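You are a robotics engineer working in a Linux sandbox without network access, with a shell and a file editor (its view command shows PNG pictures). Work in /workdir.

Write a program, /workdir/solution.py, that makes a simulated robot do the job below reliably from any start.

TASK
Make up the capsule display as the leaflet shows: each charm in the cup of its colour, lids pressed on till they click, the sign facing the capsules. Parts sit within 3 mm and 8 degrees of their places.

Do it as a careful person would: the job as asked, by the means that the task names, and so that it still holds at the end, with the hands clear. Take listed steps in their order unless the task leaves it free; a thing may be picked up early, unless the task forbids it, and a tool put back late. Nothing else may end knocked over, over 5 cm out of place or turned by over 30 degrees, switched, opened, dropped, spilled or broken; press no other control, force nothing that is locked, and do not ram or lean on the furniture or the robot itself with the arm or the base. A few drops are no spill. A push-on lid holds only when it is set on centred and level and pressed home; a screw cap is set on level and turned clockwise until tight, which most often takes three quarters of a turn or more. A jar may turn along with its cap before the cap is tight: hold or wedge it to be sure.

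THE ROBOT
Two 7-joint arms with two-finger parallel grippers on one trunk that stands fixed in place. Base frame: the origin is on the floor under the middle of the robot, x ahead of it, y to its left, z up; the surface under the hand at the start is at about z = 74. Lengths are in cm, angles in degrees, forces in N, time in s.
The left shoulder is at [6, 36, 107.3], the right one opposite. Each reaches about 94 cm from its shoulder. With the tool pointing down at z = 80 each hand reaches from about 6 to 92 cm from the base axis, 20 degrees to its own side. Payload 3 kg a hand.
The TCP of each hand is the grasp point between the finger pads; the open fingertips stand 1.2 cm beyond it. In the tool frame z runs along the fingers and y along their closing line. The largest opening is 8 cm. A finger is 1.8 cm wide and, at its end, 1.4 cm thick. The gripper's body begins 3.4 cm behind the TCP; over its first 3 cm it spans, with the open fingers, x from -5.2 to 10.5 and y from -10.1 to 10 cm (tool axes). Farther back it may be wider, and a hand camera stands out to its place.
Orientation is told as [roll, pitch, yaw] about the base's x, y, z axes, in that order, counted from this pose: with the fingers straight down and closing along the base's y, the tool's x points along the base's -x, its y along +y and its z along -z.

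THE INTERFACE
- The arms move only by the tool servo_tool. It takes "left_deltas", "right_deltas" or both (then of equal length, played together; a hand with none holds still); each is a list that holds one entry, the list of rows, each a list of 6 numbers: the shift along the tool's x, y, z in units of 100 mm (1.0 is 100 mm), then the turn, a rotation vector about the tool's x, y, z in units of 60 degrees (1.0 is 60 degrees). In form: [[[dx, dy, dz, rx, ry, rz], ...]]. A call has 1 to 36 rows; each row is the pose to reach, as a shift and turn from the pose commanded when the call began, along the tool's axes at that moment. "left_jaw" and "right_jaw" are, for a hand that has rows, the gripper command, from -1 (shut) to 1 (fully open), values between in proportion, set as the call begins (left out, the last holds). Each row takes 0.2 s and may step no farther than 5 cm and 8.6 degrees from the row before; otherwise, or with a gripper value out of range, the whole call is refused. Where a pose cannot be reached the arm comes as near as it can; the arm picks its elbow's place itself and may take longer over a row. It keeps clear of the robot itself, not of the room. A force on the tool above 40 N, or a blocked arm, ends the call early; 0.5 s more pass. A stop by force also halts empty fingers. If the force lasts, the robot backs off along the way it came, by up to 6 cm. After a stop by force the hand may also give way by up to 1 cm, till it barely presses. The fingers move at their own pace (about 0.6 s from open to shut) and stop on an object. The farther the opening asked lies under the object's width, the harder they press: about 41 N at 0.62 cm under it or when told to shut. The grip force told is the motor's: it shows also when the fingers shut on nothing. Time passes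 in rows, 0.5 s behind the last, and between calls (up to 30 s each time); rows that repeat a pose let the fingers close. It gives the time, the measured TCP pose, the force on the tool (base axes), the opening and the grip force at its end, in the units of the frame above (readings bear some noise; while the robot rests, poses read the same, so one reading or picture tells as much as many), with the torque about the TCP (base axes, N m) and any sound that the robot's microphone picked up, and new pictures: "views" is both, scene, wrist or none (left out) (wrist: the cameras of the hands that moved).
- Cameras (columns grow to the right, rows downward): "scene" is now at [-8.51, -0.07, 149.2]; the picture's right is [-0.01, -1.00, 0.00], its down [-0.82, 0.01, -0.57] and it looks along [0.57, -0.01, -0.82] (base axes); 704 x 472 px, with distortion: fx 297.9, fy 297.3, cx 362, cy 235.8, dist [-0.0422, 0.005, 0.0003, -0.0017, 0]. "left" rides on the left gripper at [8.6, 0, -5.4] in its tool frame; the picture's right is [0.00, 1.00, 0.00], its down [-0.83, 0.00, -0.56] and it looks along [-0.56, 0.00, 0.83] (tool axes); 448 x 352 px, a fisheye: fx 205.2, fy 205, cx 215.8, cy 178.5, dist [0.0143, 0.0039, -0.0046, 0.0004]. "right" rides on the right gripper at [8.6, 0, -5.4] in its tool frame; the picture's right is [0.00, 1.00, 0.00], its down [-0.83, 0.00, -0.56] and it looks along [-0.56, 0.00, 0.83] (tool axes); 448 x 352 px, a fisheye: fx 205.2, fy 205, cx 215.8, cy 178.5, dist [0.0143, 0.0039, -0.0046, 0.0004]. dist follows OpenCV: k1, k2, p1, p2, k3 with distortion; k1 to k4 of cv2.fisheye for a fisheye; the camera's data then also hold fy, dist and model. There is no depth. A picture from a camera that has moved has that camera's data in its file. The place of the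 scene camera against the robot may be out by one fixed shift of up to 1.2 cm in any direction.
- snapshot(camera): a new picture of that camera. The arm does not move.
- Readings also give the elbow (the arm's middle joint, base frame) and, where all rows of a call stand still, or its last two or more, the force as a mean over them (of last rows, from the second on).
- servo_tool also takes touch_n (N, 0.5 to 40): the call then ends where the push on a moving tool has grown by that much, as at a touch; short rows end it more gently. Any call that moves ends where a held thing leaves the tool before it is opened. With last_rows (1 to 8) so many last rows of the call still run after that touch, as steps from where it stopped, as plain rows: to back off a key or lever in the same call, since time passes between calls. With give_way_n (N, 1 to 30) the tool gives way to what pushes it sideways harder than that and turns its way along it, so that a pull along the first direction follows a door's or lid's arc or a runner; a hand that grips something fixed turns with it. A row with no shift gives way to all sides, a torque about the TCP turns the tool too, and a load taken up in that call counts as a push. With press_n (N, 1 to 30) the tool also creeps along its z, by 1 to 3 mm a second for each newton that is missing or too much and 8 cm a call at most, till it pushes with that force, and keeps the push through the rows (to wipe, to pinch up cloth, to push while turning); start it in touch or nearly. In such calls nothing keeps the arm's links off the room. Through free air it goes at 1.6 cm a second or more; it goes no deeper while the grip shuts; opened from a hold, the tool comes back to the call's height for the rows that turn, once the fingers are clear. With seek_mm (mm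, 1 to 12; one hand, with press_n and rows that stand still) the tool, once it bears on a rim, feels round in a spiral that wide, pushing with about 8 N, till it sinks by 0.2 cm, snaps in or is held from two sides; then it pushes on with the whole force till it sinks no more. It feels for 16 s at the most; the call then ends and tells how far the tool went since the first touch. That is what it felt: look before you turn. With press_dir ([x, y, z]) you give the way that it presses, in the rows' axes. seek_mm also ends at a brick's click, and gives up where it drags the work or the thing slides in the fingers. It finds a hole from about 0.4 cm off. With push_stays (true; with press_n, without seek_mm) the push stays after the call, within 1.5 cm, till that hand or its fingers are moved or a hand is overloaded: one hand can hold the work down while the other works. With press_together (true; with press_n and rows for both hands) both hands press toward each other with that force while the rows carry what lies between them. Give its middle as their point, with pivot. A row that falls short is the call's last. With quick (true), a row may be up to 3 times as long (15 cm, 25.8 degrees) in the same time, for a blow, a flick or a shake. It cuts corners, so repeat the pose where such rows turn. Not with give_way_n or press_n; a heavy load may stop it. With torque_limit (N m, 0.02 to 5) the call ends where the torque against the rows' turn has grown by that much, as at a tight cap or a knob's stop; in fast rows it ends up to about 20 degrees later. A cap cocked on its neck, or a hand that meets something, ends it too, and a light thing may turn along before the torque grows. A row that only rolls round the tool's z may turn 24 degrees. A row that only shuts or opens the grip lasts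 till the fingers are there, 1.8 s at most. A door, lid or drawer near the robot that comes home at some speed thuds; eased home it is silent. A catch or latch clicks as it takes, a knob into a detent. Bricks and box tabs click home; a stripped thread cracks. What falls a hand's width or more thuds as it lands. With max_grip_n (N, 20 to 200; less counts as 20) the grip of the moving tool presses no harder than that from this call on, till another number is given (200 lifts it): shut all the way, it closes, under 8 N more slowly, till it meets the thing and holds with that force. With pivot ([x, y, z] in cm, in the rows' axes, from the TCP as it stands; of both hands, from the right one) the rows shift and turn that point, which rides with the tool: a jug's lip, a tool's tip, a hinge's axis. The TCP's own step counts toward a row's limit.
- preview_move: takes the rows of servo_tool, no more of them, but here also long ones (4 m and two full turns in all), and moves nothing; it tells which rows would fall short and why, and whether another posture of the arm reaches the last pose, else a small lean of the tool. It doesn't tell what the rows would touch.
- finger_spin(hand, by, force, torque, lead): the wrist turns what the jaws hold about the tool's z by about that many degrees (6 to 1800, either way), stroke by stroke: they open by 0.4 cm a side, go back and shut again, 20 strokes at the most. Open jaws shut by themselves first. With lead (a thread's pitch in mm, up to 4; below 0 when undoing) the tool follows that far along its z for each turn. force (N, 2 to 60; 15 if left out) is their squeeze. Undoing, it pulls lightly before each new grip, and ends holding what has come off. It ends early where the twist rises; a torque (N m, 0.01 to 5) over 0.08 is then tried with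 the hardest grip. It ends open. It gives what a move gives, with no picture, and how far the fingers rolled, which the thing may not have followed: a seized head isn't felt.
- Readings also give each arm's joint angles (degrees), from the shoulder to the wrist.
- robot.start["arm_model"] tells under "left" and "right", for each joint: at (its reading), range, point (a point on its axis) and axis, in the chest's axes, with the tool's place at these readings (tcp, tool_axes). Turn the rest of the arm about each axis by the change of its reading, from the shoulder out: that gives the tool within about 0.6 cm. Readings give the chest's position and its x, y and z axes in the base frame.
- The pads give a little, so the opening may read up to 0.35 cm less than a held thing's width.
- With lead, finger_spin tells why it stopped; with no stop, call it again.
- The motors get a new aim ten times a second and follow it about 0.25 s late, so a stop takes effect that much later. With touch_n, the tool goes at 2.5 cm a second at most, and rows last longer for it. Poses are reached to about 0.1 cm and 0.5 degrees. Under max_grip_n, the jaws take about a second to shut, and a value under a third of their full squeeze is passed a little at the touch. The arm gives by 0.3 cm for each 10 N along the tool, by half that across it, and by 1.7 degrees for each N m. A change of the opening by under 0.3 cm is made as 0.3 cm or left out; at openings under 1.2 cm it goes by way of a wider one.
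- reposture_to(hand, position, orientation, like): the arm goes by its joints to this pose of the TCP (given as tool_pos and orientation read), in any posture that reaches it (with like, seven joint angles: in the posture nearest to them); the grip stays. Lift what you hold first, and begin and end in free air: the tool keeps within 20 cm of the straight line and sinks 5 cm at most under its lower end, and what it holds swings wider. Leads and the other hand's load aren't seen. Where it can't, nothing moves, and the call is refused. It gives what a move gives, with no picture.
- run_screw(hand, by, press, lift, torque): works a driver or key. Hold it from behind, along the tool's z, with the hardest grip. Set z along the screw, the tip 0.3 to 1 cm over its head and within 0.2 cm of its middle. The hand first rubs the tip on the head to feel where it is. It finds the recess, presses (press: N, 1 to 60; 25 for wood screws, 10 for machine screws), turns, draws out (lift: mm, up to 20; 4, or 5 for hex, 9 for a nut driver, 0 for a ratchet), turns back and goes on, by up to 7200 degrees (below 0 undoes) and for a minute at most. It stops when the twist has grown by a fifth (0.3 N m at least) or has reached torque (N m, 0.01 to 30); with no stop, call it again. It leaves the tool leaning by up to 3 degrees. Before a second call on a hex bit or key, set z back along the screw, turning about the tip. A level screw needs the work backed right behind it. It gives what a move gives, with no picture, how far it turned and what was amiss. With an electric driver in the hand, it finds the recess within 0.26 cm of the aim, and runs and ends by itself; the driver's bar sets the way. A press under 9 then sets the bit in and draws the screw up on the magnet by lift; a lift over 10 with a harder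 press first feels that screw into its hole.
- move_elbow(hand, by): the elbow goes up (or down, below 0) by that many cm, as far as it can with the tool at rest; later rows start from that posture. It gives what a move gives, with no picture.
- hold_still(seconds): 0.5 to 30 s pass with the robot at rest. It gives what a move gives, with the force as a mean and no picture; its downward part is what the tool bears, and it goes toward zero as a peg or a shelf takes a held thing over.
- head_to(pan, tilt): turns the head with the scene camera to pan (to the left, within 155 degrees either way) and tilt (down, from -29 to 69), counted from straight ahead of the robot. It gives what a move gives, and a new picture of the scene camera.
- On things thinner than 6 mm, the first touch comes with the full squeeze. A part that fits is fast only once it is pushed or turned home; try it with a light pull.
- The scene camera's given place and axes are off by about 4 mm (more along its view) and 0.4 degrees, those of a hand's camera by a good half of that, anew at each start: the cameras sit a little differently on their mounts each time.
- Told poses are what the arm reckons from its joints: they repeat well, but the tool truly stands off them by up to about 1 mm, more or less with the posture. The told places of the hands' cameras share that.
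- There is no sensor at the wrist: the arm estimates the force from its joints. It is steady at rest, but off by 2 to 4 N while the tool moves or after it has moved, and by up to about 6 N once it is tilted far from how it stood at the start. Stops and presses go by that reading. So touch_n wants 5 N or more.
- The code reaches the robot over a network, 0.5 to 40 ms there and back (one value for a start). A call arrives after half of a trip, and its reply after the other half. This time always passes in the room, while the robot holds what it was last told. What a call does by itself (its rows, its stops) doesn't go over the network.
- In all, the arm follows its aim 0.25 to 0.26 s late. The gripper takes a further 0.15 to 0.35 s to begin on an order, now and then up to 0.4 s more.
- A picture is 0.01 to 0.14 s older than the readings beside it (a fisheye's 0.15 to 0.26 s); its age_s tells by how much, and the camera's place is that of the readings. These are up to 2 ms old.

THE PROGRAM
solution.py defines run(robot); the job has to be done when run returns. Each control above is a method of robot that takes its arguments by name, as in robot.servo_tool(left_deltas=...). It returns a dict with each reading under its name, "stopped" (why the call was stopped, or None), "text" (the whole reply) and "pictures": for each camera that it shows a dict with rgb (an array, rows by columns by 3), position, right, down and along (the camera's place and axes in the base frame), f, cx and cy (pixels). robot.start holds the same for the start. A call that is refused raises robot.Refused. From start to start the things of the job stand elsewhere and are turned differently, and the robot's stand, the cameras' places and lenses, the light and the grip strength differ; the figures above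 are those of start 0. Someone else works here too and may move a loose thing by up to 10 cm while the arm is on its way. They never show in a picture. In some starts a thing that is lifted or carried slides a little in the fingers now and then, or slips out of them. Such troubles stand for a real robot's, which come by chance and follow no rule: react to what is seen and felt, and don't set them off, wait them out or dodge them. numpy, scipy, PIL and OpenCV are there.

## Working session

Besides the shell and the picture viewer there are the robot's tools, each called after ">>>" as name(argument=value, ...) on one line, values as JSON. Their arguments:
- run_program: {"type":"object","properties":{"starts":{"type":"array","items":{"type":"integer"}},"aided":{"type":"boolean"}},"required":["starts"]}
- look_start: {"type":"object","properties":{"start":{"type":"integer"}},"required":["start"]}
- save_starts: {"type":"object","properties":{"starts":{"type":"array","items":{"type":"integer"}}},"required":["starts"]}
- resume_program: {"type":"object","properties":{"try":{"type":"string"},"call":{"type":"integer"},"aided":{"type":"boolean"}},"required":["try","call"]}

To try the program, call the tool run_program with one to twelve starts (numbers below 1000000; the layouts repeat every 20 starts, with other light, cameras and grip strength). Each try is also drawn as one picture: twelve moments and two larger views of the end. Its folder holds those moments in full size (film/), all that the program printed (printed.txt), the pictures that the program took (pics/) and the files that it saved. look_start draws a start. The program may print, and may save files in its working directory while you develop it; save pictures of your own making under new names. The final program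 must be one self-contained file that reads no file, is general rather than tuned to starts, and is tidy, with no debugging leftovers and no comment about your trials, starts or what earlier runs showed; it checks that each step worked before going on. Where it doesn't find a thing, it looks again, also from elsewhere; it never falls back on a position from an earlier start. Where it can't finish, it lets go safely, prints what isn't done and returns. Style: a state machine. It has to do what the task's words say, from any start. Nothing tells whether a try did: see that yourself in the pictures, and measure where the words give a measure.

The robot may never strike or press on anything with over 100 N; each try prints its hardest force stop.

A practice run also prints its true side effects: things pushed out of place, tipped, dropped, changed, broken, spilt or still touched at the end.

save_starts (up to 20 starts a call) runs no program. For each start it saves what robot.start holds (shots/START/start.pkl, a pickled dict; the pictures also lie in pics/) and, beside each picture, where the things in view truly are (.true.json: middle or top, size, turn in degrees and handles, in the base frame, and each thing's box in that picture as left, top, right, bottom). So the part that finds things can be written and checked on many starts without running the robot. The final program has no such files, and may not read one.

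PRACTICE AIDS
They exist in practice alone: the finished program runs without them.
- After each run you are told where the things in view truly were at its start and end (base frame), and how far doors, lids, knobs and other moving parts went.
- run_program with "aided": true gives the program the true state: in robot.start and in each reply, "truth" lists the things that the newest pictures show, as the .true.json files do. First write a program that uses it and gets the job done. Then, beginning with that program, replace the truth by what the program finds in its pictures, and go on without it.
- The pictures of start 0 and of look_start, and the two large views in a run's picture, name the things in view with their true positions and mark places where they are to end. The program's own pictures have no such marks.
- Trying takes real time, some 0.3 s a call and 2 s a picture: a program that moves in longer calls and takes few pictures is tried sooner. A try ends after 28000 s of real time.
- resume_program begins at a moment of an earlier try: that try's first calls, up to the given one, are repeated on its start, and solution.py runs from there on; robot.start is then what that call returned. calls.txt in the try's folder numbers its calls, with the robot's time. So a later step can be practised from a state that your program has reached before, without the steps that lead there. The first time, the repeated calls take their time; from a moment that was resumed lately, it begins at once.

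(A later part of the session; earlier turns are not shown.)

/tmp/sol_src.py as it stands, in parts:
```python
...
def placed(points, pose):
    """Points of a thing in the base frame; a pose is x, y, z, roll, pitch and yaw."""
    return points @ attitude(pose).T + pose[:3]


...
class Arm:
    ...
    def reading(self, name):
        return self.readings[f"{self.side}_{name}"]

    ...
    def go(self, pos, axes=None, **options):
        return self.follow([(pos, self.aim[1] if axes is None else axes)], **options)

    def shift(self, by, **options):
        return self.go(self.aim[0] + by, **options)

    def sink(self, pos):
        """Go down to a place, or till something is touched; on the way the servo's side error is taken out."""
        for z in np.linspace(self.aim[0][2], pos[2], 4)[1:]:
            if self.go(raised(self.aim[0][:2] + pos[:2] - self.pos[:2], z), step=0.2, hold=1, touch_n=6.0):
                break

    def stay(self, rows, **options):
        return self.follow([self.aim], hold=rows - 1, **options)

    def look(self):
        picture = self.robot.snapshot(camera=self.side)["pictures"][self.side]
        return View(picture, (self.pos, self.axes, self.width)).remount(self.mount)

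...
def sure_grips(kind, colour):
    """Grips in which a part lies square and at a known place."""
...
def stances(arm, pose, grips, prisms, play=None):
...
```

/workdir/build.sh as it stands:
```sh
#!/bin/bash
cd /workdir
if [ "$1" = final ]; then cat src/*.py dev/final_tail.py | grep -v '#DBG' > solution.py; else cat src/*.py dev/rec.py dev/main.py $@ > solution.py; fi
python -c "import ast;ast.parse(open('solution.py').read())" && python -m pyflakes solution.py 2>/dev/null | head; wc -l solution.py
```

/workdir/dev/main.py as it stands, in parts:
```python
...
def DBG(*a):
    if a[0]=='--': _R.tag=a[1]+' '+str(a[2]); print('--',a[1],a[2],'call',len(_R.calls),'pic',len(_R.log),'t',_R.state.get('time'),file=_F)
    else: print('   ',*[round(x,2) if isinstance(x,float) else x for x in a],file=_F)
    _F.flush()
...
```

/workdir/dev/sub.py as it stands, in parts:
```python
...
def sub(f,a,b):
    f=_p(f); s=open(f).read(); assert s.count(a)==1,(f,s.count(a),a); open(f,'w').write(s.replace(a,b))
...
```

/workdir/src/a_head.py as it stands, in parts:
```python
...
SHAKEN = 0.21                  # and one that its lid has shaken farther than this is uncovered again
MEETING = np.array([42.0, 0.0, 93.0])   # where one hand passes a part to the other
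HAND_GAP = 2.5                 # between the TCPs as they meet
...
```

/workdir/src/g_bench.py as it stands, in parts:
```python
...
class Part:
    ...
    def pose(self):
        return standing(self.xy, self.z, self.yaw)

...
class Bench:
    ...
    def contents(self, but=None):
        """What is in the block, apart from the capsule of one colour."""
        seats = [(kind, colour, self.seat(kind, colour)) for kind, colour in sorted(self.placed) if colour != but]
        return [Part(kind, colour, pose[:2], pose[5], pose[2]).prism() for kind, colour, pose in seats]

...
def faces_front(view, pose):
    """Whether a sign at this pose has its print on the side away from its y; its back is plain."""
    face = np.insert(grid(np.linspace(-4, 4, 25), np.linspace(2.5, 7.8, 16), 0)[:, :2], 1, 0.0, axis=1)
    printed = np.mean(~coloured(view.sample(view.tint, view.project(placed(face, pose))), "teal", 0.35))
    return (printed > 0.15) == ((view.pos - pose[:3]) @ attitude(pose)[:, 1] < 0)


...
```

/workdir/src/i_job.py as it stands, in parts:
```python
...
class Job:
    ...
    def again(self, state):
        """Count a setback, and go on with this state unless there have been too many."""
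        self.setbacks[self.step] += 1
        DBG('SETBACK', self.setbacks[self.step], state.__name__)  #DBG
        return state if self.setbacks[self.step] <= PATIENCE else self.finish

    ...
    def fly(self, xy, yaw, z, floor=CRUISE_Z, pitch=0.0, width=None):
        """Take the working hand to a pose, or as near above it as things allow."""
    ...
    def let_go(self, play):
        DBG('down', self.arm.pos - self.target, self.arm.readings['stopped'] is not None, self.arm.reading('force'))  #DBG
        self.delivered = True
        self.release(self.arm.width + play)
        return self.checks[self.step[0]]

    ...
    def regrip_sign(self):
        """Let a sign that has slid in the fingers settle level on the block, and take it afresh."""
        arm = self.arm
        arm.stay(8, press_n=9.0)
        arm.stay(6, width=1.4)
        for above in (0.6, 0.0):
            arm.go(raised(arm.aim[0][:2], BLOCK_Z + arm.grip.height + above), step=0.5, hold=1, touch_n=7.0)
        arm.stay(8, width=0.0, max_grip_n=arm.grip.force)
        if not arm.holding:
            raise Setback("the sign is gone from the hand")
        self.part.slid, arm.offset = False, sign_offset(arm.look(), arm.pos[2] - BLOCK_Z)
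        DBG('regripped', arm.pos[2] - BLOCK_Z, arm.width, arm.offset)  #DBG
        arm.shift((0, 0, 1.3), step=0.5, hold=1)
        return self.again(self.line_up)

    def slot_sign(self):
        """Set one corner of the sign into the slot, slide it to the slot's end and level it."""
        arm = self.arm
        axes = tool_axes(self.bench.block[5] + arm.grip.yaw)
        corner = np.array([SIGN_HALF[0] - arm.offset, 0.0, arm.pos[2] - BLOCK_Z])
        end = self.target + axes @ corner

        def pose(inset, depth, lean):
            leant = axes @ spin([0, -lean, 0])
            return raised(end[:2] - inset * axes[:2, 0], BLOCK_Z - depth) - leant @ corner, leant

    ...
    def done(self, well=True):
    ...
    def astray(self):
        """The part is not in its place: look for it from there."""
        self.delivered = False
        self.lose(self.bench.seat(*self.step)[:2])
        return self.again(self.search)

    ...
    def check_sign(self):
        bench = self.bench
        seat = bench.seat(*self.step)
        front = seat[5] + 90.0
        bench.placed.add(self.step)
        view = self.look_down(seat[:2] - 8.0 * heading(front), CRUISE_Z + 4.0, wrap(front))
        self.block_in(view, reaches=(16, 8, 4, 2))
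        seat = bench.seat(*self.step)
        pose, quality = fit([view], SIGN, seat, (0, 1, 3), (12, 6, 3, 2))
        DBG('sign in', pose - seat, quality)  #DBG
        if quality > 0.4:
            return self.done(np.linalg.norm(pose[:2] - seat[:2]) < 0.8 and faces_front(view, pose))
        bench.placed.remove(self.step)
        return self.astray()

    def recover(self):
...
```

```bash
cd /workdir; cat src/h_grips.py; cat dev/rec.py dev/main.py; cat dev/e_slide.py; cat dev/sub.py
```

```text
# ---------------------------------------------------------------------------- planning a pick and place
@dataclass(eq=False)
class Grip:
    """A way to hold a part from above: the hand's yaw and the TCP's place in the part's axes."""
    yaw: float
    xy: tuple
    height: float
    width: float
    force: float = 20.0
    penalty: float = 0.0
    pitch: float = 0.0
    play: float = 1.5

    def tcp(self, pose):
        return raised(pose[:2] + turned(self.xy, pose[5]), pose[2] + self.height)

    def load(self, part):
        """The held part's underside, from the TCP of a hand at zero yaw."""
        points = part.underside() - raised(self.xy, self.height)
        return raised(turned(points[:, :2], -self.yaw), points[:, 2])


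def sure_grips(kind, colour):
    """Grips in which a part lies square and at a known place."""
    if kind == "cup":
        return [Grip(yaw, (0, 0), 2.7, 4.7) for yaw in range(0, 360, 10)]
    if kind == "lid":
        return [Grip(yaw, (0, 0), 1.45, 4.7, 30.0) for yaw in range(0, 360, 10)]
    if kind == "sign":
        return [Grip(yaw, (0, 0), SIGN_H - 2.9, 0.3, 60.0, play=2.2) for yaw in (0, 180)]
    if colour == "blue":
        return [Grip(yaw, (0, 0), 2.1, 1.7) for yaw in range(0, 360, 90)]
    if colour == "yellow":
        return [Grip(yaw + flip, turned((0, 0.12), yaw), 1.9, 2.26) for yaw in range(0, 360, 72) for flip in (0, 180)]
    if colour == "pink":
        return [Grip(yaw, (0, -0.09), 1.9, 2.17) for yaw in (0, 180)]
    return [Grip(yaw, (0, 0.1), 1.9, 2.0) for yaw in (90, 270)]


def rough_grips(part):
    """Grips good enough to take a part out of a tight place or to turn it over."""
    width, yaws = 2.4 if part.kind == "charm" else 4.7, range(0, 360, 90 if part.kind == "charm" else 10)
    if part.lie == "inverted":
        return [Grip(yaw, (0, 0), {"cup": 2.2, "lid": 3.25, "charm": 1.9}[part.kind], width) for yaw in yaws]
    if part.lie == "tipped":
        return [Grip(yaw, (0, 0), 1.75 if part.kind == "charm" else 2.6, width, pitch=-20.0) for yaw in (90, 270)]
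    height = {"cup": 2.7, "lid": 1.5, "charm": 1.75}[part.kind]
    grips = [Grip(yaw, (0, 0), height, width, 20.0, 0.3 + abs(pitch) / 60.0, pitch, 1.1)
             for pitch in (0, -15, 18, 36) for yaw in range(0, 360, 10)]
    return grips + sure_grips(part.kind, part.colour) * (part.lie == "upright")


@dataclass
class Stance:
    """One pose of a hand at a part, and how good it is."""
    arm: Arm
    grip: Grip
    yaw: float
    room: float
    merit: float


def stances(arm, pose, grips, prisms, play=None):
    found = []
    for grip in grips:
        tcp = grip.tcp(pose)
        yaws = arm.yaws_like(tcp[:2], pose[5] + grip.yaw)
        wrist = tcp - WRIST * tool_axes(pose[5] + grip.yaw, grip.pitch)[:, 2]
        if yaws and (grip.pitch == 0 or arm.span(wrist[:2]) > CRAMPED - 2.0):
            shape = hand_shape(grip.width + (grip.play if play is None else play), grip.pitch)
            room = float(room_left(prisms, shape, tcp[:2], yaws[0], tcp[2]))
            found += [Stance(arm, grip, yaw, room, -grip.penalty - arm.strain(tcp[:2]) - abs(yaw) / 900.0) for yaw in yaws]
    return found


@dataclass
class Move:
    pick: Stance
    put: Stance
    spot: np.ndarray = None     # where on the table the part is set down, if it does not go to its place

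    @property
    def room(self):
        return min(self.pick.room, self.put.room)

    @property
    def merit(self):
        return self.room + self.pick.merit + self.put.merit - abs(self.put.yaw - self.pick.yaw) / 500.0


def direct_move(bench, arms, part, colour):
    """The best move that takes an upright part straight to its place."""
    seat, grips = bench.seat(part.kind, colour), sure_grips(part.kind, colour)
    prisms = bench.prisms(without=part, but=colour)

    def puts(arm):
        return stances(arm, seat, grips, prisms, play=0.8)

    if part.kind == "charm":
        seat[2] = CUP_TOP + TIP - grips[0].height
        if all(put.room < 0.5 for arm in arms for put in puts(arm)):
            grips += [Grip(yaw, (0, 0), grips[0].height, 2.4, penalty=0.3) for yaw in range(0, 360, 10)]
    moves = []
    for arm in arms:
        pairs = product(stances(arm, part.pose, grips, bench.prisms(without=part)), puts(arm))
        moves += [Move(pick, put) for pick, put in pairs if part.kind in ("cup", "lid") or pick.grip is put.grip]
    return max(moves, key=lambda move: move.merit, default=None)


def staged_move(bench, arms, part, colour, picks=None):
    """The best move to a free spot of the table; on the way it turns over a part that needs it."""
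    prisms, seat = bench.prisms(without=part), bench.seat(part.kind, colour)
    picks = picks or [found for arm in arms for found in stances(arm, part.pose, rough_grips(part), prisms)]
    if not picks:
        return None
    pick = max(picks, key=lambda stance: stance.room + stance.merit)
    arm, grip, near = pick.arm, pick.grip, part.xy
    if part.lie == "inverted":
        arm, near = next(other for other in arms if other is not arm), MEETING[:2]
        grip = replace(grip, height=HAND_GAP + part.height - grip.height)
    elif part.lie == "tipped":
        grip = replace(grip, pitch=45.0, height=1.7)
    spots = grid(np.arange(26, 76, 1.5), np.arange(-50, 50, 1.5), 0)[:, :2]
    spots = spots[bench.on_table(spots) & arm.reaches(spots, 3.0)
                  & np.any([other.reaches(spots, 3.0) for other in arms if other.reaches(seat[:2])], 0)]
    free = np.min([p.distance(spots) / (8.0 if p.top < TABLE_Z + 3.0 else 13.0) for p in prisms], 0)
    cost = np.linalg.norm(spots - near, axis=1) / 150.0 + arm.strain(spots) / 2.0 - np.minimum(free, 1.0)
    moves = []
    for spot in spots[np.argsort(cost)[:6]]:
        for turn in range(-150, 181, 30):
            pose = standing(spot, TABLE_Z, part.yaw + turn)
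            moves += [Move(pick, put, pose) for put in stances(arm, pose, [grip], prisms)]
    return max(moves, default=None, key=lambda move: move.put.room + move.merit
               - (part.kind == "charm") * abs(wrap(move.spot[5] - seat[5])) / 150.0)


def plan_move(bench, arms, part, colour, may_stage):
    direct = direct_move(bench, arms, part, colour) if part.lie == "upright" else None
    if part.kind == "sign" or (direct and direct.room > (0.7 if may_stage else 0.0)):
        return direct
    staged = staged_move(bench, arms, part, colour)
    return direct if direct and (not staged or direct.room > staged.room - 0.3) else staged


def carrying_line(bench, arm, goal, radius):
    """A short way for a load of this radius that leads over the bare table and round other things."""
    start = arm.aim[0][:2]
    corner = np.minimum(start, goal) - 18.0
    cells = np.indices((np.maximum(start, goal) + 18.0 - corner).astype(int))
    xy, index = corner + cells.reshape(2, -1).T, np.arange(cells[0].size).reshape(cells[0].shape)
    cost = 1.0 + 4.0 * ~bench.on_table(xy) + 50.0 * ~arm.reaches(xy, -1.0) + 3.0 * arm.strain(xy)
    for prism in bench.prisms():
        near = np.interp(prism.distance(xy) - radius, (0.0, 1.0, 3.0), (1.0, 0.5, 0.0))
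        cost += near * min(prism.top - TABLE_Z, 8.0) * (1.5 if prism.half == BLOCK_HALF else 4.0)
    pairs = [(index[1:], index[:-1]), (index[:, 1:], index[:, :-1]),
             (index[1:, 1:], index[:-1, :-1]), (index[1:, :-1], index[:-1, 1:])]
    one, other = (np.concatenate([pair[k].ravel() for pair in pairs]) for k in (0, 1))
    weights = (cost[one] + cost[other]) * np.linalg.norm(xy[one] - xy[other], axis=1)
    first, last = (np.linalg.norm(xy - end, axis=1).argmin() for end in (start, goal))
    onward = dijkstra(sparse.csr_matrix((weights, (one, other)), (len(xy),) * 2), False, last, True)[1]
    line = [first]
    while line[-1] != last:
        line.append(onward[line[-1]])
    return [*ndimage.gaussian_filter1d(xy[line], 1.5, axis=0, mode="nearest")[2:-2], goal]


# ---- dev only: record calls
import pickle as _pickle, time as _time
class Recorder:
    def __init__(s, robot):
        s._r=robot; s.start=robot.start; s.Refused=robot.Refused; s.log=[]; s.calls=[]; s.tag=''; s.state=dict(robot.start); s.truth=robot.start.get('truth')
    def __getattr__(s,name):
        f=getattr(s._r,name)
        def call(**kw):
            rep=f(**kw)
            s.state.update(rep); s.truth=rep.get('truth',s.truth)
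            s.calls.append((name,kw,rep))
            for cam,pic in rep.get('pictures',{}).items():
                s.log.append(dict(tag=s.tag,cam=cam,pic=pic,call=len(s.calls),truth=rep.get('truth'),state={k:v for k,v in s.state.items() if k not in('pictures','arm_model','truth')}))
            return rep
        return call
    def save(s):
        _pickle.dump(s.log,open('log.pkl','wb'))
        _pickle.dump((s.start,[(n,k,{a:b for a,b in r.items() if a!='pictures'}) for n,k,r in s.calls]),open('calls.pkl','wb'))
def truth_prisms(T,skip=None):
    P=[]
    for t in T:
        if t is skip: continue
        xy=np.array(t['centre'][:2]); top=t['foot_top_z'][1]; n=t['name']
        if 'block' in n: P.append(Prism(xy,top,t['yaw'],BLOCK_HALF))
        elif n=='capsule sign': P+= [Prism(xy,top,t['yaw'],SIGN_HALF),Prism(xy,TABLE_Z+REST_H,t['yaw'],REST_HALF)]
        elif n=='leaflet': P.append(Prism(xy,top,t['yaw'],(21,9.65),rise=LEAFLET_RISE))
        elif 'cup' in n or 'lid' in n: P.append(Prism(xy,top,radius=2.4))
        elif 'charm' in n: P.append(Prism(xy,top,radius=1.4))
    return P


# ---- dev only
np.set_printoptions(precision=2,suppress=True,linewidth=200)
_R=None; _F=None
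def DBG(*a):
    if a[0]=='--': _R.tag=a[1]+' '+str(a[2]); print('--',a[1],a[2],'call',len(_R.calls),'pic',len(_R.log),'t',_R.state.get('time'),file=_F)
    else: print('   ',*[round(x,2) if isinstance(x,float) else x for x in a],file=_F)
    _F.flush()
def run(robot):
    global _R,_F
    _F=open('debug.txt','w')
    _R=Recorder(robot)
    try: Job(_R).run()
    finally: _R.save(); _F.close()


# ---- experiment: the sign slides in the fingers as it is lifted
_RNG=np.random.default_rng()
STEPS=[('sign','teal')]
class Job(Job):
    faults=0
    def convey(self,line,yaw):
        arm=self.arm
        if not self.faults:
            self.faults=1
            up,dx,lean=_RNG.uniform(0.5,2.8),_RNG.uniform(-1,1),_RNG.uniform(-6,6)
            arm.stay(6,width=1.4); a=arm.aim[1]
            arm.go(arm.aim[0]+(0,0,up)+dx*a[:,0],a@spin([0,lean,0]),step=0.5,turn=2.0,hold=1)
            arm.stay(8,width=0.0)
            arm.go(arm.aim[0]+(0,0,0.07*abs(lean)),a,turn=2.0,hold=1)
            DBG('FAULT',up,dx,lean,arm.width)
        super().convey(line,yaw)
    def finish(self):
        if self.bench.block[0]>68 or self.bench.block[1]>15:
            self.use_best(self.bench.block[:2]); arm=self.arm
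            a=placed(np.array([0,-3.0,0]),self.bench.block)[:2]; a=placed(np.array([3.4,WELL_Y,0]),self.bench.block)[:2]
            self.fly(a,self.bench.block[5],84.0,width=0.0); arm.go(raised(a,BLOCK_Z+0.6),step=0.5,touch_n=8.0)
            arm.go(raised(a-4.2*heading(self.bench.block[5]+90),BLOCK_Z+0.6),step=0.4); arm.shift((0,0,9))
        super().finish()
def _p(f): return '/workdir/src/'+f+('' if f.endswith('.py') else '.py')
def sub(f,a,b):
    f=_p(f); s=open(f).read(); assert s.count(a)==1,(f,s.count(a),a); open(f,'w').write(s.replace(a,b))
def between(f,a,b,new):
    f=_p(f); s=open(f).read(); assert s.count(a)==1,(f,s.count(a),a); i=s.index(a); j=s.index(b,i); open(f,'w').write(s[:i]+new+s[j:])
```

```bash
cd /workdir; cat dev/e_only.py; cat dev/t_sg4.py; cat dev/score.py; cat dev/ev.sh; sed -n 262,296p src/i_job.py; ls runs | tail -30
```

```text
# ---- experiment: some steps only
STEPS=[('cup','blue'),('charm','blue'),('lid','blue'),('sign','teal')]
SHAKEN=0.0
import pickle,numpy as np,glob,sys,re
np.set_printoptions(precision=2,suppress=True,linewidth=200)
for f in sorted(sum([glob.glob(f'/workdir/runs/{p}/calls.pkl') for p in sys.argv[1:]],[])):
    st,C=pickle.load(open(f,'rb')); txt=open(f.replace('calls.pkl','debug.txt')).read()
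    m=re.findall(r"-- check_sign .* call (\d+)",txt)
    if not m: continue
    k=int(m[-1]); s=''
    for n,kw,r in C[k-4:k]:
        T=r.get('truth') or []; h='left' if 'left_deltas' in kw else 'right'
        b=[t for t in T if 'block' in t['name']]; t=[t for t in T if t['name']=='capsule sign']
        if not(b and t): continue
        b=b[0];t=t[0]; a=np.radians(b['yaw']); R=np.array([[np.cos(a),np.sin(a)],[-np.sin(a),np.cos(a)]])
        s+=f" | hand {(R@(np.array(r[h+'_tool_pos'][:2])-b['centre'][:2]))[1]-3.8:.2f} F{(R@r[h+'_force'][:2])[1]:.0f} s {(R@(np.array(t['centre'][:2])-b['centre'][:2]))[1]-3.8:.2f} t{t['tilt']}"
    print(f.split('/')[-2][:13].ljust(12),s,re.findall(r'sign in \[(.*)\]',txt)[-1].split()[3])
import pickle,numpy as np,glob,sys
np.set_printoptions(precision=2,suppress=True,linewidth=200)
X={'heart':(-10.2,-0.09),'star':(-3.4,0.12),'dice':(3.4,0),'bear':(10.2,0.05)}
for f in sorted(glob.glob(f'/workdir/runs/{sys.argv[1]}/calls.pkl')):
    st,C=pickle.load(open(f,'rb')); out={}; lids=set()
    for n,kw,r in C:
        T=r.get('truth') or []
        B=[t for t in T if 'block' in t['name']]
        if not B: continue
        b=B[0]; a=np.radians(b['yaw']); R=np.array([[np.cos(a),np.sin(a)],[-np.sin(a),np.cos(a)]])
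        for t in T:
            w=t['name'].split()[0]; d=R@(np.array(t['centre'][:2])-b['centre'][:2]); y=(t['yaw']-b['yaw']+180)%360-180
            if 'charm' in t['name'] and w in X: out[w]=(np.linalg.norm(d-(X[w][0],-1.8+X[w][1])),y,t.get('tilt',0),t['centre'][2])
            if t['name']=='capsule sign': out['sign']=(np.linalg.norm(d-(0,3.8)),y,t.get('tilt',0),t['centre'][2])
            if t['name']=='capsule lid' and abs(d[1]+1.8)<1 and t['centre'][2]>78: out['l%d'%round((d[0]+10.2)/6.8)]=(0,0,t.get('tilt',0),t['centre'][2])
    msg=open(f.replace('calls.pkl','printed.txt')).read().strip().split('\n')[-1][:40]
    print(f.split('/')[-2],msg,*[f"|{w} {out[w][0]:.2f} {out[w][1]:.0f}° t{out[w][2]} z{out[w][3]}" for w in list(X)+['sign'] if w in out],'|lids',*[f"{v[3]}/{v[2]}" for w,v in sorted(out.items()) if w[0]=='l'])
#!/bin/bash
# events of runs
for d in /workdir/runs/$1; do echo "== $(basename $d): $(tail -1 $d/printed.txt | cut -c1-150)"; awk '/^-- /{st=$2" "$3$4" c"$6" p"$8} /RAISED|FAULT|SETBACK/{print "  "st":"substr($0,4,90)} /measure.*(inverted|tipped|askew|None)/{print "  "st":"substr($0,4,90)}' $d/debug.txt | tr -d "'" | uniq | head -${2:-40}; done
        touched = arm.go(tcp, step=0.5, hold=1, touch_n=7.0)
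        if not touched or part.lie == "askew":
            arm.stay(8, width=0.0, max_grip_n=grip.force)
            DBG('gripped', arm.pos - tcp, arm.width, arm.reading('finger_force'))  #DBG
            if 0.5 * grip.width < arm.width < grip.width + 0.4:
                self.bench.take_off(part)
                arm.grip, arm.offset, self.delivered = grip, (arm.pos - tcp) @ arm.axes[:, 0], False
                arm.look()  #DBG
                return True
        self.release(grip.width + grip.play)
        return False

    # ------------------------------------------------------------------------ bringing it
    def bring(self):
        return self.carry if self.move.put.arm is self.arm else self.hand_over

    def carry(self):
        """Bring the part low over the table, so that it falls little if it slips."""
        arm, part, put, bench = self.arm, self.part, self.move.put, self.bench
        xy = put.grip.tcp(bench.seat(*self.step) if self.move.spot is None else self.move.spot)[:2]
        line = carrying_line(bench, arm, xy, part.radius)
        if part.kind == "sign":   # it may slide in the fingers: look at it once lifted, and again short of the block
            beside = min(np.sum(bench.block_prism().distance(np.array(line)) > part.radius), len(line) - 1)
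            for leg, yaw in [([arm.aim[0][:2]], arm.yaw), (line[:beside], put.yaw)][:2 if beside else 0]:
                self.convey(leg, yaw)
                part.slid |= abs(sign_offset(arm.look(), arm.grip.height) - arm.offset) > 0.35
                DBG('porch', sign_offset(arm.look(), arm.grip.height), arm.offset)  #DBG
            line = line[beside:]
        self.convey(line, put.yaw)
        return self.line_up if self.move.spot is None else self.set_down

    def convey(self, line, yaw):
        arm = self.arm
        shape = np.vstack([hand_shape(arm.width, arm.grip.pitch), arm.grip.load(self.part)])
        relief = Relief(self.bench.prisms(), 0.9)
022_start18
023_start18
024_start12
025_start10
025_start11
025_start13
025_start14
025_start15
025_start16
025_start17
025_start19
025_start2
025_start4
025_start5
025_start8
026_start0
026_start1
026_start12
026_start18
026_start3
026_start6
026_start7
026_start9
027_start0
027_start1
027_start12
027_start16
027_start6
027_start7
028_start11
```

```bash
cd /workdir; cat > dev/ed.py <<'EOF'
from sub import *
sub('i_job','''            return self.again(self.line_up)
        return self.let_go(2.1)
''','''            return self.again(self.line_up)
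        arm.grip, self.delivered = None, True
        return self.leave_sign

    def leave_sign(self):
        """Draw the fingers off the sign barely open, so that it stays upright in its wide slot."""
        self.arm.stay(8, width=SIGN_GAP)
        DBG('gap', self.arm.width, self.arm.reading('force'))  #DBG
        self.arm.look()  #DBG
        self.arm.shift((0, 0, 5.0), step=0.5, hold=1)
        return self.check_sign
''')
sub('i_job','''        if quality > 0.4:
            return self.done(np.linalg.norm(pose[:2] - seat[:2]) < 0.8 and faces_front(view, pose))
        bench.placed.remove(self.step)
        return self.astray()
''','''        if quality < 0.4:
            bench.placed.remove(self.step)
            return self.astray()
        in_slot = np.linalg.norm(pose[:2] - seat[:2]) < 0.8
        if in_slot and abs(pose[3]) > SIGN_LEAN and self.nudges[self.step[1]] < 3:
            return self.right_sign
        return self.done(in_slot and faces_front(view, pose))

    def right_sign(self):
        """Bring the fingers round a sign that leans in its slot."""
        arm, seat = self.arm, self.bench.seat(*self.step)
        self.nudges[self.step[1]] += 1
        grips = stances(arm, seat, sure_grips(*self.step), self.bench.contents())
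        if grips:
            best = max(grips, key=lambda stance: stance.merit)
            tcp = best.grip.tcp(seat)
            self.fly(tcp[:2], best.yaw, tcp[2], width=2.5)
            arm.sink(tcp)
        return self.leave_sign if grips else self.check_sign
''')
sub('a_head','''MEETING =''','''SIGN_LEAN, SIGN_GAP = 1.6, 0.6   # a sign that leans farther is stood up between fingers this far apart
MEETING =''')
EOF
cd dev && python ed.py; cd ..; sed -n 1,140p src/g_bench.py
```

```text
# ---------------------------------------------------------------------------- what is known of the table
@dataclass(eq=False)
class Part:
    """A loose part, where it was last seen, by how much that may be out, and how it lies."""
    kind: str
    colour: str
    xy: np.ndarray
    yaw: float = 0.0
    z: float = TABLE_Z
    doubt: float = 0.0
    lie: str = "upright"        # or "inverted", "tipped" (a quarter turn over) or "askew"
    slid: bool = False          # whether it has slid down in the fingers that hold it

    @property
    def pose(self):
        return standing(self.xy, self.z, self.yaw)

    @property
    def radius(self):
        return {"sign": SIGN_HALF[0], "charm": 1.3}.get(self.kind, LID_R)

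    @property
    def height(self):
        if self.lie in ("tipped", "askew") and self.kind != "sign":
            return 2.0 * self.radius
        return {"cup": CUP_H, "lid": LID_H, "sign": SIGN_H}.get(self.kind, 1.7 if self.colour == "blue" else 1.3)

    def prism(self):
        if self.kind == "sign":
            return Prism(self.xy, self.z + SIGN_H, self.yaw, SIGN_HALF, self.doubt + 0.15)
        return Prism(self.xy, self.z + self.height, radius=self.radius + self.doubt)

    def underside(self):
        """Points round the part's foot in its own axes, as low as they may get in the hand."""
        low = -SAG[self.kind] - 1.5 * (self.lie == "askew") - 5.0 * self.slid
        if self.kind == "sign":
            return grid(np.linspace(-5, 5, 9), [0.0], low)
        return raised(np.vstack([circle(self.radius, 12), [(0, 0)]]), low)


class Bench:
    """The block, what is already in it, the loose parts and all that must not be touched."""

    def __init__(self):
        self.block = self.rest = self.top = None
        self.fixtures, self.loose, self.placed = [], [], set()
        self.block_lost = False

    def seat(self, kind, colour):
        """The pose in which a part is to end, z at its foot."""
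        if kind == "sign":
            return standing(placed(np.array([0, SLOT_Y, 0]), self.block), SLOT_Z, self.block[5])
        return standing(placed(raised(well_place(colour), 0.0), self.block), SEAT_Z[kind], self.block[5])

    def contents(self, but=None):
        """What is in the block, apart from the capsule of one colour."""
        seats = [(kind, colour, self.seat(kind, colour)) for kind, colour in sorted(self.placed) if colour != but]
        return [Part(kind, colour, pose[:2], pose[5], pose[2]).prism() for kind, colour, pose in seats]

    def block_prism(self):
        return Prism(self.block[:2], BLOCK_Z, self.block[5], BLOCK_HALF)

    def furniture(self):
        return self.fixtures + self.stands()

    def stands(self):
        """The block and the sign's rest, as far as they are known."""
        return ([] if self.block is None else [self.block_prism()]) + [self.rest] * (self.rest is not None)

    def prisms(self, without=None, but=None):
        return self.furniture() + self.contents(but) + [part.prism() for part in self.loose if part is not without]

    def find(self, kind, colour):
        """The loose parts that may be the one wanted, likeliest first."""
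        parts = [part for part in self.loose if part.kind == kind and part.colour in (colour, None)]
        return sorted(parts, key=lambda part: part.doubt + np.linalg.norm(part.xy - self.block[:2]) / 15.0)

    def on_table(self, xy, margin=4.0):
        plan, inset = self.top
        return plan.at(inset, np.asarray(xy, float)) > margin

    def note_table(self, view):
        """Take the table's extent and the things of other work from a view of the head."""
        plan = Plan(view, TABLE_Z)
        bare = plan.opened(plan.table & (plan.light > 0.72 * np.median(plan.light[plan.table])), 0.7)
        bare |= covered(plan, self.stands())
        top = plan.hull(max(plan.blobs(plan.grown(bare, 0.5), 1.0), key=plan.area))
        self.top = plan, plan.CELL * ndimage.distance_transform_edt(top)
        self.fixtures, self.loose = spot_leaflets(view, self.block[:2]) + spot_trays(view), []
        self.note(view)

    def note_sign(self, view, doubt):
        if ("sign", "teal") in self.placed:
            return
        known = self.find("sign", "teal")
        sign = spot_sign(view, self.fixtures)
        if sign and not (known and np.linalg.norm(sign.xy - known[0].xy) < 2.5):
            sign.z, sign.doubt = TABLE_Z + REST_SEAT, doubt
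            self.loose = [part for part in self.loose if part.kind != "sign"] + [sign]
            self.rest = Prism(sign.xy, TABLE_Z + REST_H, sign.yaw, REST_HALF, doubt)

    def note(self, view):
        """Bring the loose parts up to date: forget those whose place is bare, and add what shows."""
        self.note_sign(view, 0.8)
        plan = Plan(view, TABLE_Z + 1.1)
        bare = plan.table & (plan.greyness < 0.035)
        self.loose = [part for part in self.loose if part.kind == "sign"
                      or not plan.at(bare, part.xy + np.vstack([circle(0.4, 6), circle(0.8 + part.doubt, 12)])).all()]
        signs = [part.prism() for part in self.find("sign", "teal")]
        for new in spot_parts(plan, self.furniture() + self.contents() + signs):
            new.doubt = 1.0 if view.tool is None else 0.2 + 0.5 * float(plan.at(plan.slant, new.xy))
            if np.linalg.norm(new.xy - self.block[:2]) > KIT_RADIUS or not self.on_table(new.xy, 0.7 * new.radius):
                continue
            same = [old for old in self.loose if old.colour == new.colour and np.linalg.norm(old.xy - new.xy) < 2.8]
            if not any(old.doubt < new.doubt and np.linalg.norm(old.xy - new.xy) < 0.5 + new.doubt for old in same):
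                self.loose = [old for old in self.loose if old not in same] + [new]

    def note_stray(self, view, kind, colour):
        """Look for a fallen part on the block."""
        signs = [part.prism() for part in self.find("sign", "teal")]
        stray = spot_stray(view, self.block_prism(), self.contents() + signs, kind, colour)
        if stray:
            self.take_off(stray)
            self.loose.append(stray)

    def take_off(self, part):
        """Forget a part, with whatever else was noted for it."""
        self.loose = [other for other in self.loose if np.linalg.norm(other.xy - part.xy) > part.radius
                      and (other.kind == "sign" or other.z == TABLE_Z)]


def still_there(view, part):
    """Whether a picture shows an upright part's outline where it was measured."""
    solid = LID if part.kind == "lid" else (CUPS if part.kind == "cup" else CHARMS)[part.colour]
    pose, quality = fit([view], solid, part.pose, (0, 1), (6, 3, 2))
    DBG('still there', pose - part.pose, quality)  #DBG
    return quality > 0.33 and np.linalg.norm(pose[:2] - part.xy) < 0.35
```

```bash
cd /workdir; cat > dev/e_sign.py <<'EOF'


# ---- experiment: sign only; after it is done once, lean it and let the program right it
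STEPS=[('sign','teal')]
class Job(Job):
    leant=False
    def done(self,well=True):
        if self.leant: return super().done(well)
        self.leant=True; DBG('FAULT first done',well)
        arm,seat=self.arm,self.bench.seat(*self.step)
        best=max(stances(arm,seat,sure_grips(*self.step),[]),key=lambda s:s.merit); tcp=best.grip.tcp(seat)
        self.fly(tcp[:2],best.yaw,tcp[2],width=2.5); arm.go(tcp,step=1.0)
        side=np.random.default_rng().choice([-1,1])*arm.aim[1][:,1]
        arm.go(tcp+1.45*side,step=0.15,hold=2); arm.go(tcp,step=0.3); arm.shift((0,0,6))
        return self.check_sign
EOF
./build.sh dev/e_sign.py
```

```text
2048 solution.py
```

>>> run_program(starts=[0,1,3,7,9,12,16,18], aided=true)

```text
start 0: the program ran to its end; ended at 170 s after 73 calls; force stops 0; side effects: none; picture: runs/029_start0/film.png
truly, at the start (base frame, cm): capsule display block middle [53.0, 15.2, 75.2], turned -90.0 degrees; capsule cup middle [31.1, 11.8, 75.3], turned 173.0 degrees; heart charm middle [37.2, -6.4, 74.6], turned 31.0 degrees; capsule cup middle [30.6, 19.3, 75.3], turned 88.0 degrees; star charm middle [43.1, -4.2, 74.6], turned 62.0 degrees; capsule cup middle [43.9, 34.6, 75.3], turned -32.0 degrees; dice charm middle [61.5, 13.3, 74.8], turned -133.0 degrees; capsule cup middle [61.6, 35.0, 75.3], turned 69.0 degrees; bear charm middle [42.5, 12.1, 74.6], turned -138.0 degrees; capsule sign middle [42.9, -17.1, 78.8], turned -65.0 degrees; capsule lid middle [28.5, 2.4, 75.3], turned 81.0 degrees; capsule lid middle [39.3, 6.0, 75.3], turned -5.0 degrees; capsule lid middle [51.1, -6.4, 75.3], turned 112.0 degrees; capsule lid middle [27.7, -20.2, 75.3], turned -53.0 degrees; leaflet middle [76.1, 8.3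, 87.3], turned -90.0 degrees; bead cluster keyring middle [89.9, -35.0, 104.3], turned -96.0 degrees
truly, at the end (base frame, cm): capsule display block middle [53.0, 15.2, 75.2], turned -90.0 degrees; capsule cup middle [31.1, 11.8, 75.3], turned 173.0 degrees; heart charm middle [37.2, -6.4, 74.6], turned 31.0 degrees; capsule cup middle [30.6, 19.3, 75.3], turned 88.0 degrees; star charm middle [43.1, -4.2, 74.6], turned 62.0 degrees; capsule cup middle [43.9, 34.6, 75.3], turned -32.0 degrees; dice charm middle [63.3, 21.0, 74.8], turned -134.0 degrees; capsule cup middle [61.6, 35.0, 75.3], turned 69.0 degrees; bear charm middle [42.5, 12.1, 74.6], turned -138.0 degrees; capsule sign middle [56.8, 15.2, 79.6], turned -90.0 degrees; capsule lid middle [28.5, 2.4, 75.3], turned 81.0 degrees; capsule lid middle [39.3, 6.0, 75.3], turned -5.0 degrees; capsule lid middle [51.1, -6.4, 75.3], turned 112.0 degrees; capsule lid middle [27.7, -20.2, 75.3], turned -53.0 degrees; screw-on key ring middle [39.9, 51.5, 77.0], turned -90.0 degrees; star bead middle [40.0, 56.2, 75.4], turned -90.0 degrees
The display is made up.

start 1: the program ran to its end; ended at 164 s after 73 calls; force stops 0; side effects: none; picture: runs/029_start1/film.png
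truly, at the start (base frame, cm): capsule display block middle [48.4, 5.6, 75.2], turned -91.0 degrees; capsule cup middle [36.8, -5.8, 75.3], turned 152.0 degrees; heart charm middle [29.7, -2.0, 74.6], turned 28.0 degrees; capsule cup middle [55.5, 24.4, 75.3], turned 69.0 degrees; star charm middle [36.7, 4.4, 74.6], turned 123.0 degrees; capsule cup middle [38.0, 27.3, 75.3], turned -179.0 degrees; dice charm middle [32.0, -17.4, 74.8], turned -58.0 degrees; capsule cup middle [60.5, 33.5, 75.3], turned 122.0 degrees; bear charm middle [53.6, 36.3, 74.6], turned 177.0 degrees; capsule sign middle [49.8, -22.9, 78.8], turned -74.0 degrees; capsule lid middle [39.1, -15.4, 75.3], turned -92.0 degrees; capsule lid middle [59.3, -11.7, 75.3], turned -105.0 degrees; capsule lid middle [29.2, -24.9, 75.3], turned 171.0 degrees; capsule lid middle [40.5, -25.9, 75.3], turned 87.0 degrees; bead loop middle [89.9, 29.5, 104.1], turned -86.0 degrees; sign rest middle [49.8, -22.9, 75.1], turned -74.0 degrees
truly, at the end (base frame, cm): capsule display block middle [48.4, 5.5, 75.2], turned -91.0 degrees; capsule cup middle [36.8, -5.8, 75.3], turned 152.0 degrees; heart charm middle [29.7, -2.0, 74.6], turned 28.0 degrees; capsule cup middle [55.5, 24.4, 75.3], turned 69.0 degrees; star charm middle [36.7, 4.4, 74.6], turned 123.0 degrees; capsule cup middle [38.0, 27.3, 75.3], turned -179.0 degrees; dice charm middle [32.0, -17.4, 74.8], turned -58.0 degrees; capsule cup middle [60.5, 33.5, 75.3], turned 122.0 degrees; bear charm middle [53.6, 36.3, 74.6], turned 177.0 degrees; capsule sign middle [52.2, 5.5, 79.6], turned -91.0 degrees; capsule lid middle [39.1, -15.4, 75.3], turned -92.0 degrees; capsule lid middle [59.3, -11.7, 75.3], turned -105.0 degrees; capsule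 lid middle [29.2, -24.9, 75.3], turned 171.0 degrees; capsule lid middle [40.5, -25.9, 75.3], turned 87.0 degrees; screw-on key ring middle [39.9, 46.5, 77.0], turned -90.0 degrees; star bead middle [40.0, 51.2, 75.4], turned -90.0 degrees
The display is made up.

start 3: the program ran to its end; ended at 169 s after 73 calls; force stops 0; side effects: none; picture: runs/029_start3/film.png
truly, at the start (base frame, cm): capsule display block middle [69.3, -6.5, 75.2], turned -77.0 degrees; capsule cup middle [48.4, 0.5, 75.3], turned 46.0 degrees; heart charm middle [43.3, 14.0, 74.6], turned 48.0 degrees; capsule cup middle [45.1, 31.4, 75.3], turned -172.0 degrees; star charm middle [50.2, 15.9, 74.6], turned -34.0 degrees; capsule cup middle [56.9, 18.1, 75.3], turned 106.0 degrees; dice charm middle [41.6, -36.7, 74.8], turned 162.0 degrees; capsule cup middle [61.1, 26.2, 75.3], turned 15.0 degrees; bear charm middle [50.1, -20.0, 74.6], turned -167.0 degrees; capsule sign middle [70.7, -30.3, 78.8], turned -74.0 degrees; capsule lid middle [50.0, -25.8, 75.3], turned 16.0 degrees; capsule lid middle [47.3, -35.8, 75.3], turned 163.0 degrees; capsule lid middle [55.4, -13.5, 75.3], turned -76.0 degrees; capsule lid middle [60.3, -31.3, 75.3], turned 41.0 degrees; sign rest middle [70.7, -30.3, 75.1], turned -74.0 degrees; screw-on key ring middle [54.9, 36.5, 77.0], turned -90.0 degrees
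truly, at the end (base frame, cm): capsule display block middle [69.3, -6.4, 75.2], turned -77.0 degrees; capsule cup middle [48.4, 0.5, 75.3], turned 46.0 degrees; heart charm middle [43.3, 14.0, 74.6], turned 48.0 degrees; capsule cup middle [45.1, 31.4, 75.3], turned -172.0 degrees; star charm middle [50.2, 15.9, 74.6], turned -34.0 degrees; capsule cup middle [56.9, 18.1, 75.3], turned 106.0 degrees; dice charm middle [41.6, -36.7, 74.8], turned 162.0 degrees; capsule cup middle [61.1, 26.2, 75.3], turned 15.0 degrees; bear charm middle [50.1, -20.0, 74.6], turned -167.0 degrees; capsule sign middle [73.1, -5.6, 79.6], turned -77.0 degrees; capsule lid middle [50.0, -25.8, 75.3], turned 16.0 degrees; capsule lid middle [47.3, -35.8, 75.3], turned 163.0 degrees; capsule lid middle [55.4, -13.5, 75.3], turned -76.0 degrees; capsule lid middle [60.3, -31.3, 75.3], turned 41.0 degrees; letter bead middle [54.9, 50.4, 75.6], turned -95.0 degrees; flower bead middle [54.9, 45.8, 75.4], turned -90.0 degrees
The display is made up.

start 7: the program ran to its end; ended at 189 s after 81 calls; force stops 0; side effects: none; picture: runs/029_start7/film.png
truly, at the start (base frame, cm): capsule display block middle [59.5, -9.0, 75.2], turned -90.0 degrees; capsule cup middle [50.1, 11.3, 75.3], turned 88.0 degrees; heart charm middle [42.5, -14.8, 74.6], turned -160.0 degrees; capsule cup middle [69.9, -10.0, 75.3], turned 127.0 degrees; star charm middle [36.5, -24.8, 74.6], turned -72.0 degrees; capsule cup middle [47.4, 20.7, 75.3], turned 180.0 degrees; dice charm middle [55.4, -27.0, 74.8], turned 38.0 degrees; capsule cup middle [56.2, 19.3, 75.3], turned -143.0 degrees; bear charm middle [41.4, 17.8, 74.6], turned -160.0 degrees; capsule sign middle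 [67.0, -38.3, 78.8], turned -103.0 degrees; capsule lid middle [43.8, -22.8, 75.3], turned 16.0 degrees; capsule lid middle [45.9, -0.2, 75.3], turned 77.0 degrees; capsule lid middle [58.1, -35.3, 75.3], turned -33.0 degrees; capsule lid middle [59.2, -43.0, 75.3], turned 0.0 degrees; sign rest middle [67.0, -38.3, 75.1], turned -103.0 degrees; cracked bead middle [61.1, 31.6, 75.6], turned -95.0 degrees
truly, at the end (base frame, cm): capsule display block middle [59.5, -9.2, 75.2], turned -90.0 degrees; capsule cup middle [50.1, 11.3, 75.3], turned 88.0 degrees; heart charm middle [42.5, -14.8, 74.6], turned -160.0 degrees; capsule cup middle [69.9, -10.0, 75.3], turned 127.0 degrees; star charm middle [36.5, -24.8, 74.6], turned -72.0 degrees; capsule cup middle [47.4, 20.7, 75.3], turned 180.0 degrees; dice charm middle [55.4, -27.0, 74.8], turned 38.0 degrees; capsule cup middle [56.2, 19.3, 75.3], turned -143.0 degrees; bear charm middle [41.4, 17.8, 74.6], turned -160.0 degrees; capsule sign middle [63.3, -9.1, 79.6], turned -90.0 degrees; capsule lid middle [43.8, -22.8, 75.3], turned 16.0 degrees; capsule lid middle [45.9, -0.2, 75.3], turned 77.0 degrees; capsule lid middle [58.1, -35.3, 75.3], turned -33.0 degrees; capsule lid middle [59.2, -43.0, 75.3], turned 0.0 degrees; letter bead middle [49.9, 45.4, 75.6], turned -95.0 degrees; flower bead middle [49.9, 40.8, 75.4], turned -90.0 degrees
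The display is made up.

start 9: the program ran to its end; ended at 166 s after 73 calls; force stops 0; side effects: none; picture: runs/029_start9/film.png
truly, at the start (base frame, cm): capsule display block middle [49.5, 6.0, 75.2], turned -90.0 degrees; capsule cup middle [41.3, 34.3, 75.3], turned 167.0 degrees; heart charm middle [27.9, 5.1, 74.6], turned 4.0 degrees; capsule cup middle [36.1, 13.3, 75.3], turned 99.0 degrees; star charm middle [61.5, 8.2, 74.6], turned 176.0 degrees; capsule cup middle [37.9, 21.5, 75.3], turned -94.0 degrees; dice charm middle [28.2, 14.5, 74.8], turned 107.0 degrees; capsule cup middle [45.8, 25.7, 75.3], turned -18.0 degrees; bear charm middle [27.0, 21.7, 74.6], turned 9.0 degrees; capsule sign middle [46.9, -19.2, 78.8], turned -70.0 degrees; capsule lid middle [28.3, -14.1, 75.3], turned -152.0 degrees; capsule lid middle [59.9, -12.5, 75.3], turned -90.0 degrees; capsule lid middle [36.1, 2.8, 75.3], turned -37.0 degrees; capsule lid middle [36.6, -28.1, 75.3], turned 163.0 degrees; cracked bead middle [51.1, 46.6, 75.6], turned -95.0 degrees; bead loop middle [89.9, 38.5, 104.1], turned -91.0 degrees
truly, at the end (base frame, cm): capsule display block middle [49.5, 5.8, 75.2], turned -90.0 degrees; capsule cup middle [41.3, 34.3, 75.3], turned 167.0 degrees; heart charm middle [27.9, 5.1, 74.6], turned 4.0 degrees; capsule cup middle [36.1, 13.3, 75.3], turned 99.0 degrees; star charm middle [61.5, 8.2, 74.6], turned 176.0 degrees; capsule cup middle [37.9, 21.5, 75.3], turned -94.0 degrees; dice charm middle [28.2, 14.5, 74.8], turned 107.0 degrees; capsule cup middle [45.8, 25.7, 75.3], turned -18.0 degrees; bear charm middle [27.0, 21.7, 74.6], turned 9.0 degrees; capsule sign middle [53.3, 5.8, 79.6],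 turned -90.0 degrees; capsule lid middle [28.3, -14.1, 75.3], turned -152.0 degrees; capsule lid middle [59.9, -12.5, 75.3], turned -90.0 degrees; capsule lid middle [36.1, 2.8, 75.3], turned -37.0 degrees; capsule lid middle [36.6, -28.1, 75.3], turned 163.0 degrees; screw-on key ring middle [39.9, 46.5, 77.0], turned -90.0 degrees; star bead middle [40.0, 51.2, 75.4], turned -90.0 degrees
The display is made up.

start 12: the program ran to its end; ended at 167 s after 72 calls; force stops 0; side effects: none; picture: runs/029_start12/film.png
truly, at the start (base frame, cm): capsule display block middle [60.3, -9.1, 75.2], turned -90.0 degrees; capsule cup middle [50.9, 18.2, 75.3], turned -74.0 degrees; heart charm middle [50.8, -21.6, 74.6], turned -102.0 degrees; capsule cup middle [39.4, -0.1, 75.3], turned -29.0 degrees; star charm middle [70.2, -9.6, 74.6], turned 49.0 degrees; capsule cup middle [43.7, 15.8, 75.3], turned 175.0 degrees; dice charm middle [43.9, 6.5, 74.8], turned 50.0 degrees; capsule cup middle [69.6, 18.3, 75.3], turned 164.0 degrees; bear charm middle [49.7, -4.4, 74.6], turned -23.0 degrees; capsule sign middle [57.5, -34.3, 78.8], turned -78.0 degrees; capsule lid middle [41.9, -22.2, 75.3], turned 172.0 degrees; capsule lid middle [44.7, -32.5, 75.3], turned -151.0 degrees; capsule lid middle [43.2, -9.8, 75.3], turned -156.0 degrees; capsule lid middle [78.1, -33.1, 75.3], turned 39.0 degrees; sign rest middle [57.5, -34.3, 75.1], turned -78.0 degrees; leaflet middle [86.1, -2.0, 87.3], turned -85.0 degrees
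truly, at the end (base frame, cm): capsule display block middle [60.2, -9.2, 75.2], turned -90.0 degrees; capsule cup middle [50.9, 18.2, 75.3], turned -74.0 degrees; heart charm middle [50.8, -21.6, 74.6], turned -102.0 degrees; capsule cup middle [39.4, -0.1, 75.3], turned -29.0 degrees; star charm middle [70.2, -9.6, 74.6], turned 49.0 degrees; capsule cup middle [43.7, 15.8, 75.3], turned 175.0 degrees; dice charm middle [43.9, 6.5, 74.8], turned 50.0 degrees; capsule cup middle [69.6, 18.3, 75.3], turned 164.0 degrees; bear charm middle [49.7, -4.4, 74.6], turned -23.0 degrees; capsule sign middle [64.1, -9.1, 79.6], turned -90.0 degrees; capsule lid middle [41.9, -22.2, 75.3], turned 172.0 degrees; capsule lid middle [44.7, -32.5, 75.3], turned -151.0 degrees; capsule lid middle [43.2, -9.8, 75.3], turned -156.0 degrees; capsule lid middle [78.1, -33.1, 75.3], turned 39.0 degrees; letter bead middle [49.9, 45.4, 75.6], turned -95.0 degrees; flower bead middle [49.9, 40.8, 75.4], turned -90.0 degrees
The display is made up.

start 16: the program ran to its end; ended at 194 s after 88 calls; force stops 0; side effects: none; picture: runs/029_start16/film.png
truly, at the start (base frame, cm): capsule display block middle [56.7, 12.4, 75.2], turned 89.0 degrees; capsule cup middle [31.7, 17.3, 75.3], turned 0.0 degrees; heart charm middle [40.9, 18.2, 74.6], turned 2.0 degrees; capsule cup middle [34.2, 25.6, 75.3], turned 96.0 degrees; star charm middle [52.7, -6.7, 74.6], turned 101.0 degrees; capsule cup middle [34.9, -8.6, 75.3], turned -172.0 degrees; dice charm middle [64.1, -14.9, 74.8], turned 145.0 degrees; capsule cup middle [33.8, 42.1, 75.3], turned -112.0 degrees; bear charm middle [42.7, 38.0, 74.6], turned -151.0 degrees; capsule sign middle [57.1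, -17.2, 78.8], turned -73.0 degrees; capsule lid middle [40.1, 6.9, 75.3], turned 119.0 degrees; capsule lid middle [33.1, -25.1, 75.3], turned 54.0 degrees; capsule lid middle [41.9, -16.4, 75.3], turned -81.0 degrees; capsule lid middle [44.5, -4.0, 75.3], turned 73.0 degrees; bead cluster keyring middle [94.9, -40.0, 104.3], turned -96.0 degrees; sign rest middle [57.1, -17.2, 75.1], turned -73.0 degrees
truly, at the end (base frame, cm): capsule display block middle [56.8, 12.3, 75.2], turned 90.0 degrees; capsule cup middle [31.7, 17.3, 75.3], turned 0.0 degrees; heart charm middle [40.9, 18.2, 74.6], turned 2.0 degrees; capsule cup middle [34.2, 25.6, 75.3], turned 96.0 degrees; star charm middle [52.7, -6.7, 74.6], turned 101.0 degrees; capsule cup middle [34.9, -8.6, 75.3], turned -172.0 degrees; dice charm middle [64.1, -14.9, 74.8], turned 145.0 degrees; capsule cup middle [33.8, 42.1, 75.3], turned -112.0 degrees; bear charm middle [42.7, 38.0, 74.6], turned -151.0 degrees; capsule sign middle [53.0, 12.3, 79.6], turned 90.0 degrees; capsule lid middle [40.1, 6.9, 75.3], turned 119.0 degrees; capsule lid middle [33.1, -25.1, 75.3], turned 54.0 degrees; capsule lid middle [41.9, -16.4, 75.3], turned -81.0 degrees; capsule lid middle [44.5, -4.0, 75.3], turned 73.0 degrees; screw-on key ring middle [44.9, 46.5, 77.0], turned -90.0 degrees; star bead middle [45.0, 51.2, 75.4], turned -90.0 degrees
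The display is made up.

start 18: the program ran to its end; ended at 174 s after 74 calls; force stops 0; side effects: none; picture: runs/029_start18/film.png
truly, at the start (base frame, cm): capsule display block middle [64.3, -12.7, 75.2], turned -22.0 degrees; capsule cup middle [56.9, 16.1, 75.3], turned -3.0 degrees; heart charm middle [75.4, -26.8, 74.6], turned -159.0 degrees; capsule cup middle [50.4, 32.8, 75.3], turned 73.0 degrees; star charm middle [51.2, 16.1, 74.6], turned -116.0 degrees; capsule cup middle [49.4, 8.3, 75.3], turned 128.0 degrees; dice charm middle [50.5, 1.9, 74.8], turned -111.0 degrees; capsule cup middle [63.7, 5.1, 75.3], turned -131.0 degrees; bear charm middle [69.8, 12.1, 74.6], turned -95.0 degrees; capsule sign middle [74.8, -34.6, 78.8], turned -54.0 degrees; capsule lid middle [49.4, -39.3, 75.3], turned -81.0 degrees; capsule lid middle [64.0, -30.2, 75.3], turned 121.0 degrees; capsule lid middle [55.8, -30.2, 75.3], turned -139.0 degrees; capsule lid middle [47.7, -31.4, 75.3], turned -163.0 degrees; screw-on key ring middle [59.9, 31.5, 77.0], turned -90.0 degrees; star bead middle [60.0, 36.2, 75.4], turned -90.0 degrees
truly, at the end (base frame, cm): capsule display block middle [64.2, -12.7, 75.2], turned -22.0 degrees; capsule cup middle [56.9, 16.1, 75.3], turned -3.0 degrees; heart charm middle [75.4, -26.8, 74.6], turned -159.0 degrees; capsule cup middle [50.4, 32.8, 75.3], turned 73.0 degrees; star charm middle [51.2, 16.1, 74.6], turned -116.0 degrees; capsule cup middle [49.4, 8.3, 75.3], turned 128.0 degrees; dice charm middle [50.5, 1.9, 74.8], turned -111.0 degrees; capsule cup middle [63.7, 5.1, 75.3], turned -131.0 degrees; bear charm middle [69.8, 12.1, 74.6], turned -95.0 degrees; capsule sign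 middle [65.8, -9.2, 79.6], turned -22.0 degrees; capsule lid middle [49.4, -39.3, 75.3], turned -81.0 degrees; capsule lid middle [64.0, -30.2, 75.3], turned 121.0 degrees; capsule lid middle [55.8, -30.2, 75.3], turned -139.0 degrees; capsule lid middle [47.7, -31.4, 75.3], turned -163.0 degrees; letter bead middle [59.9, 45.4, 75.6], turned -95.0 degrees; flower bead middle [59.9, 40.8, 75.4], turned -90.0 degrees
The display is made up.
```

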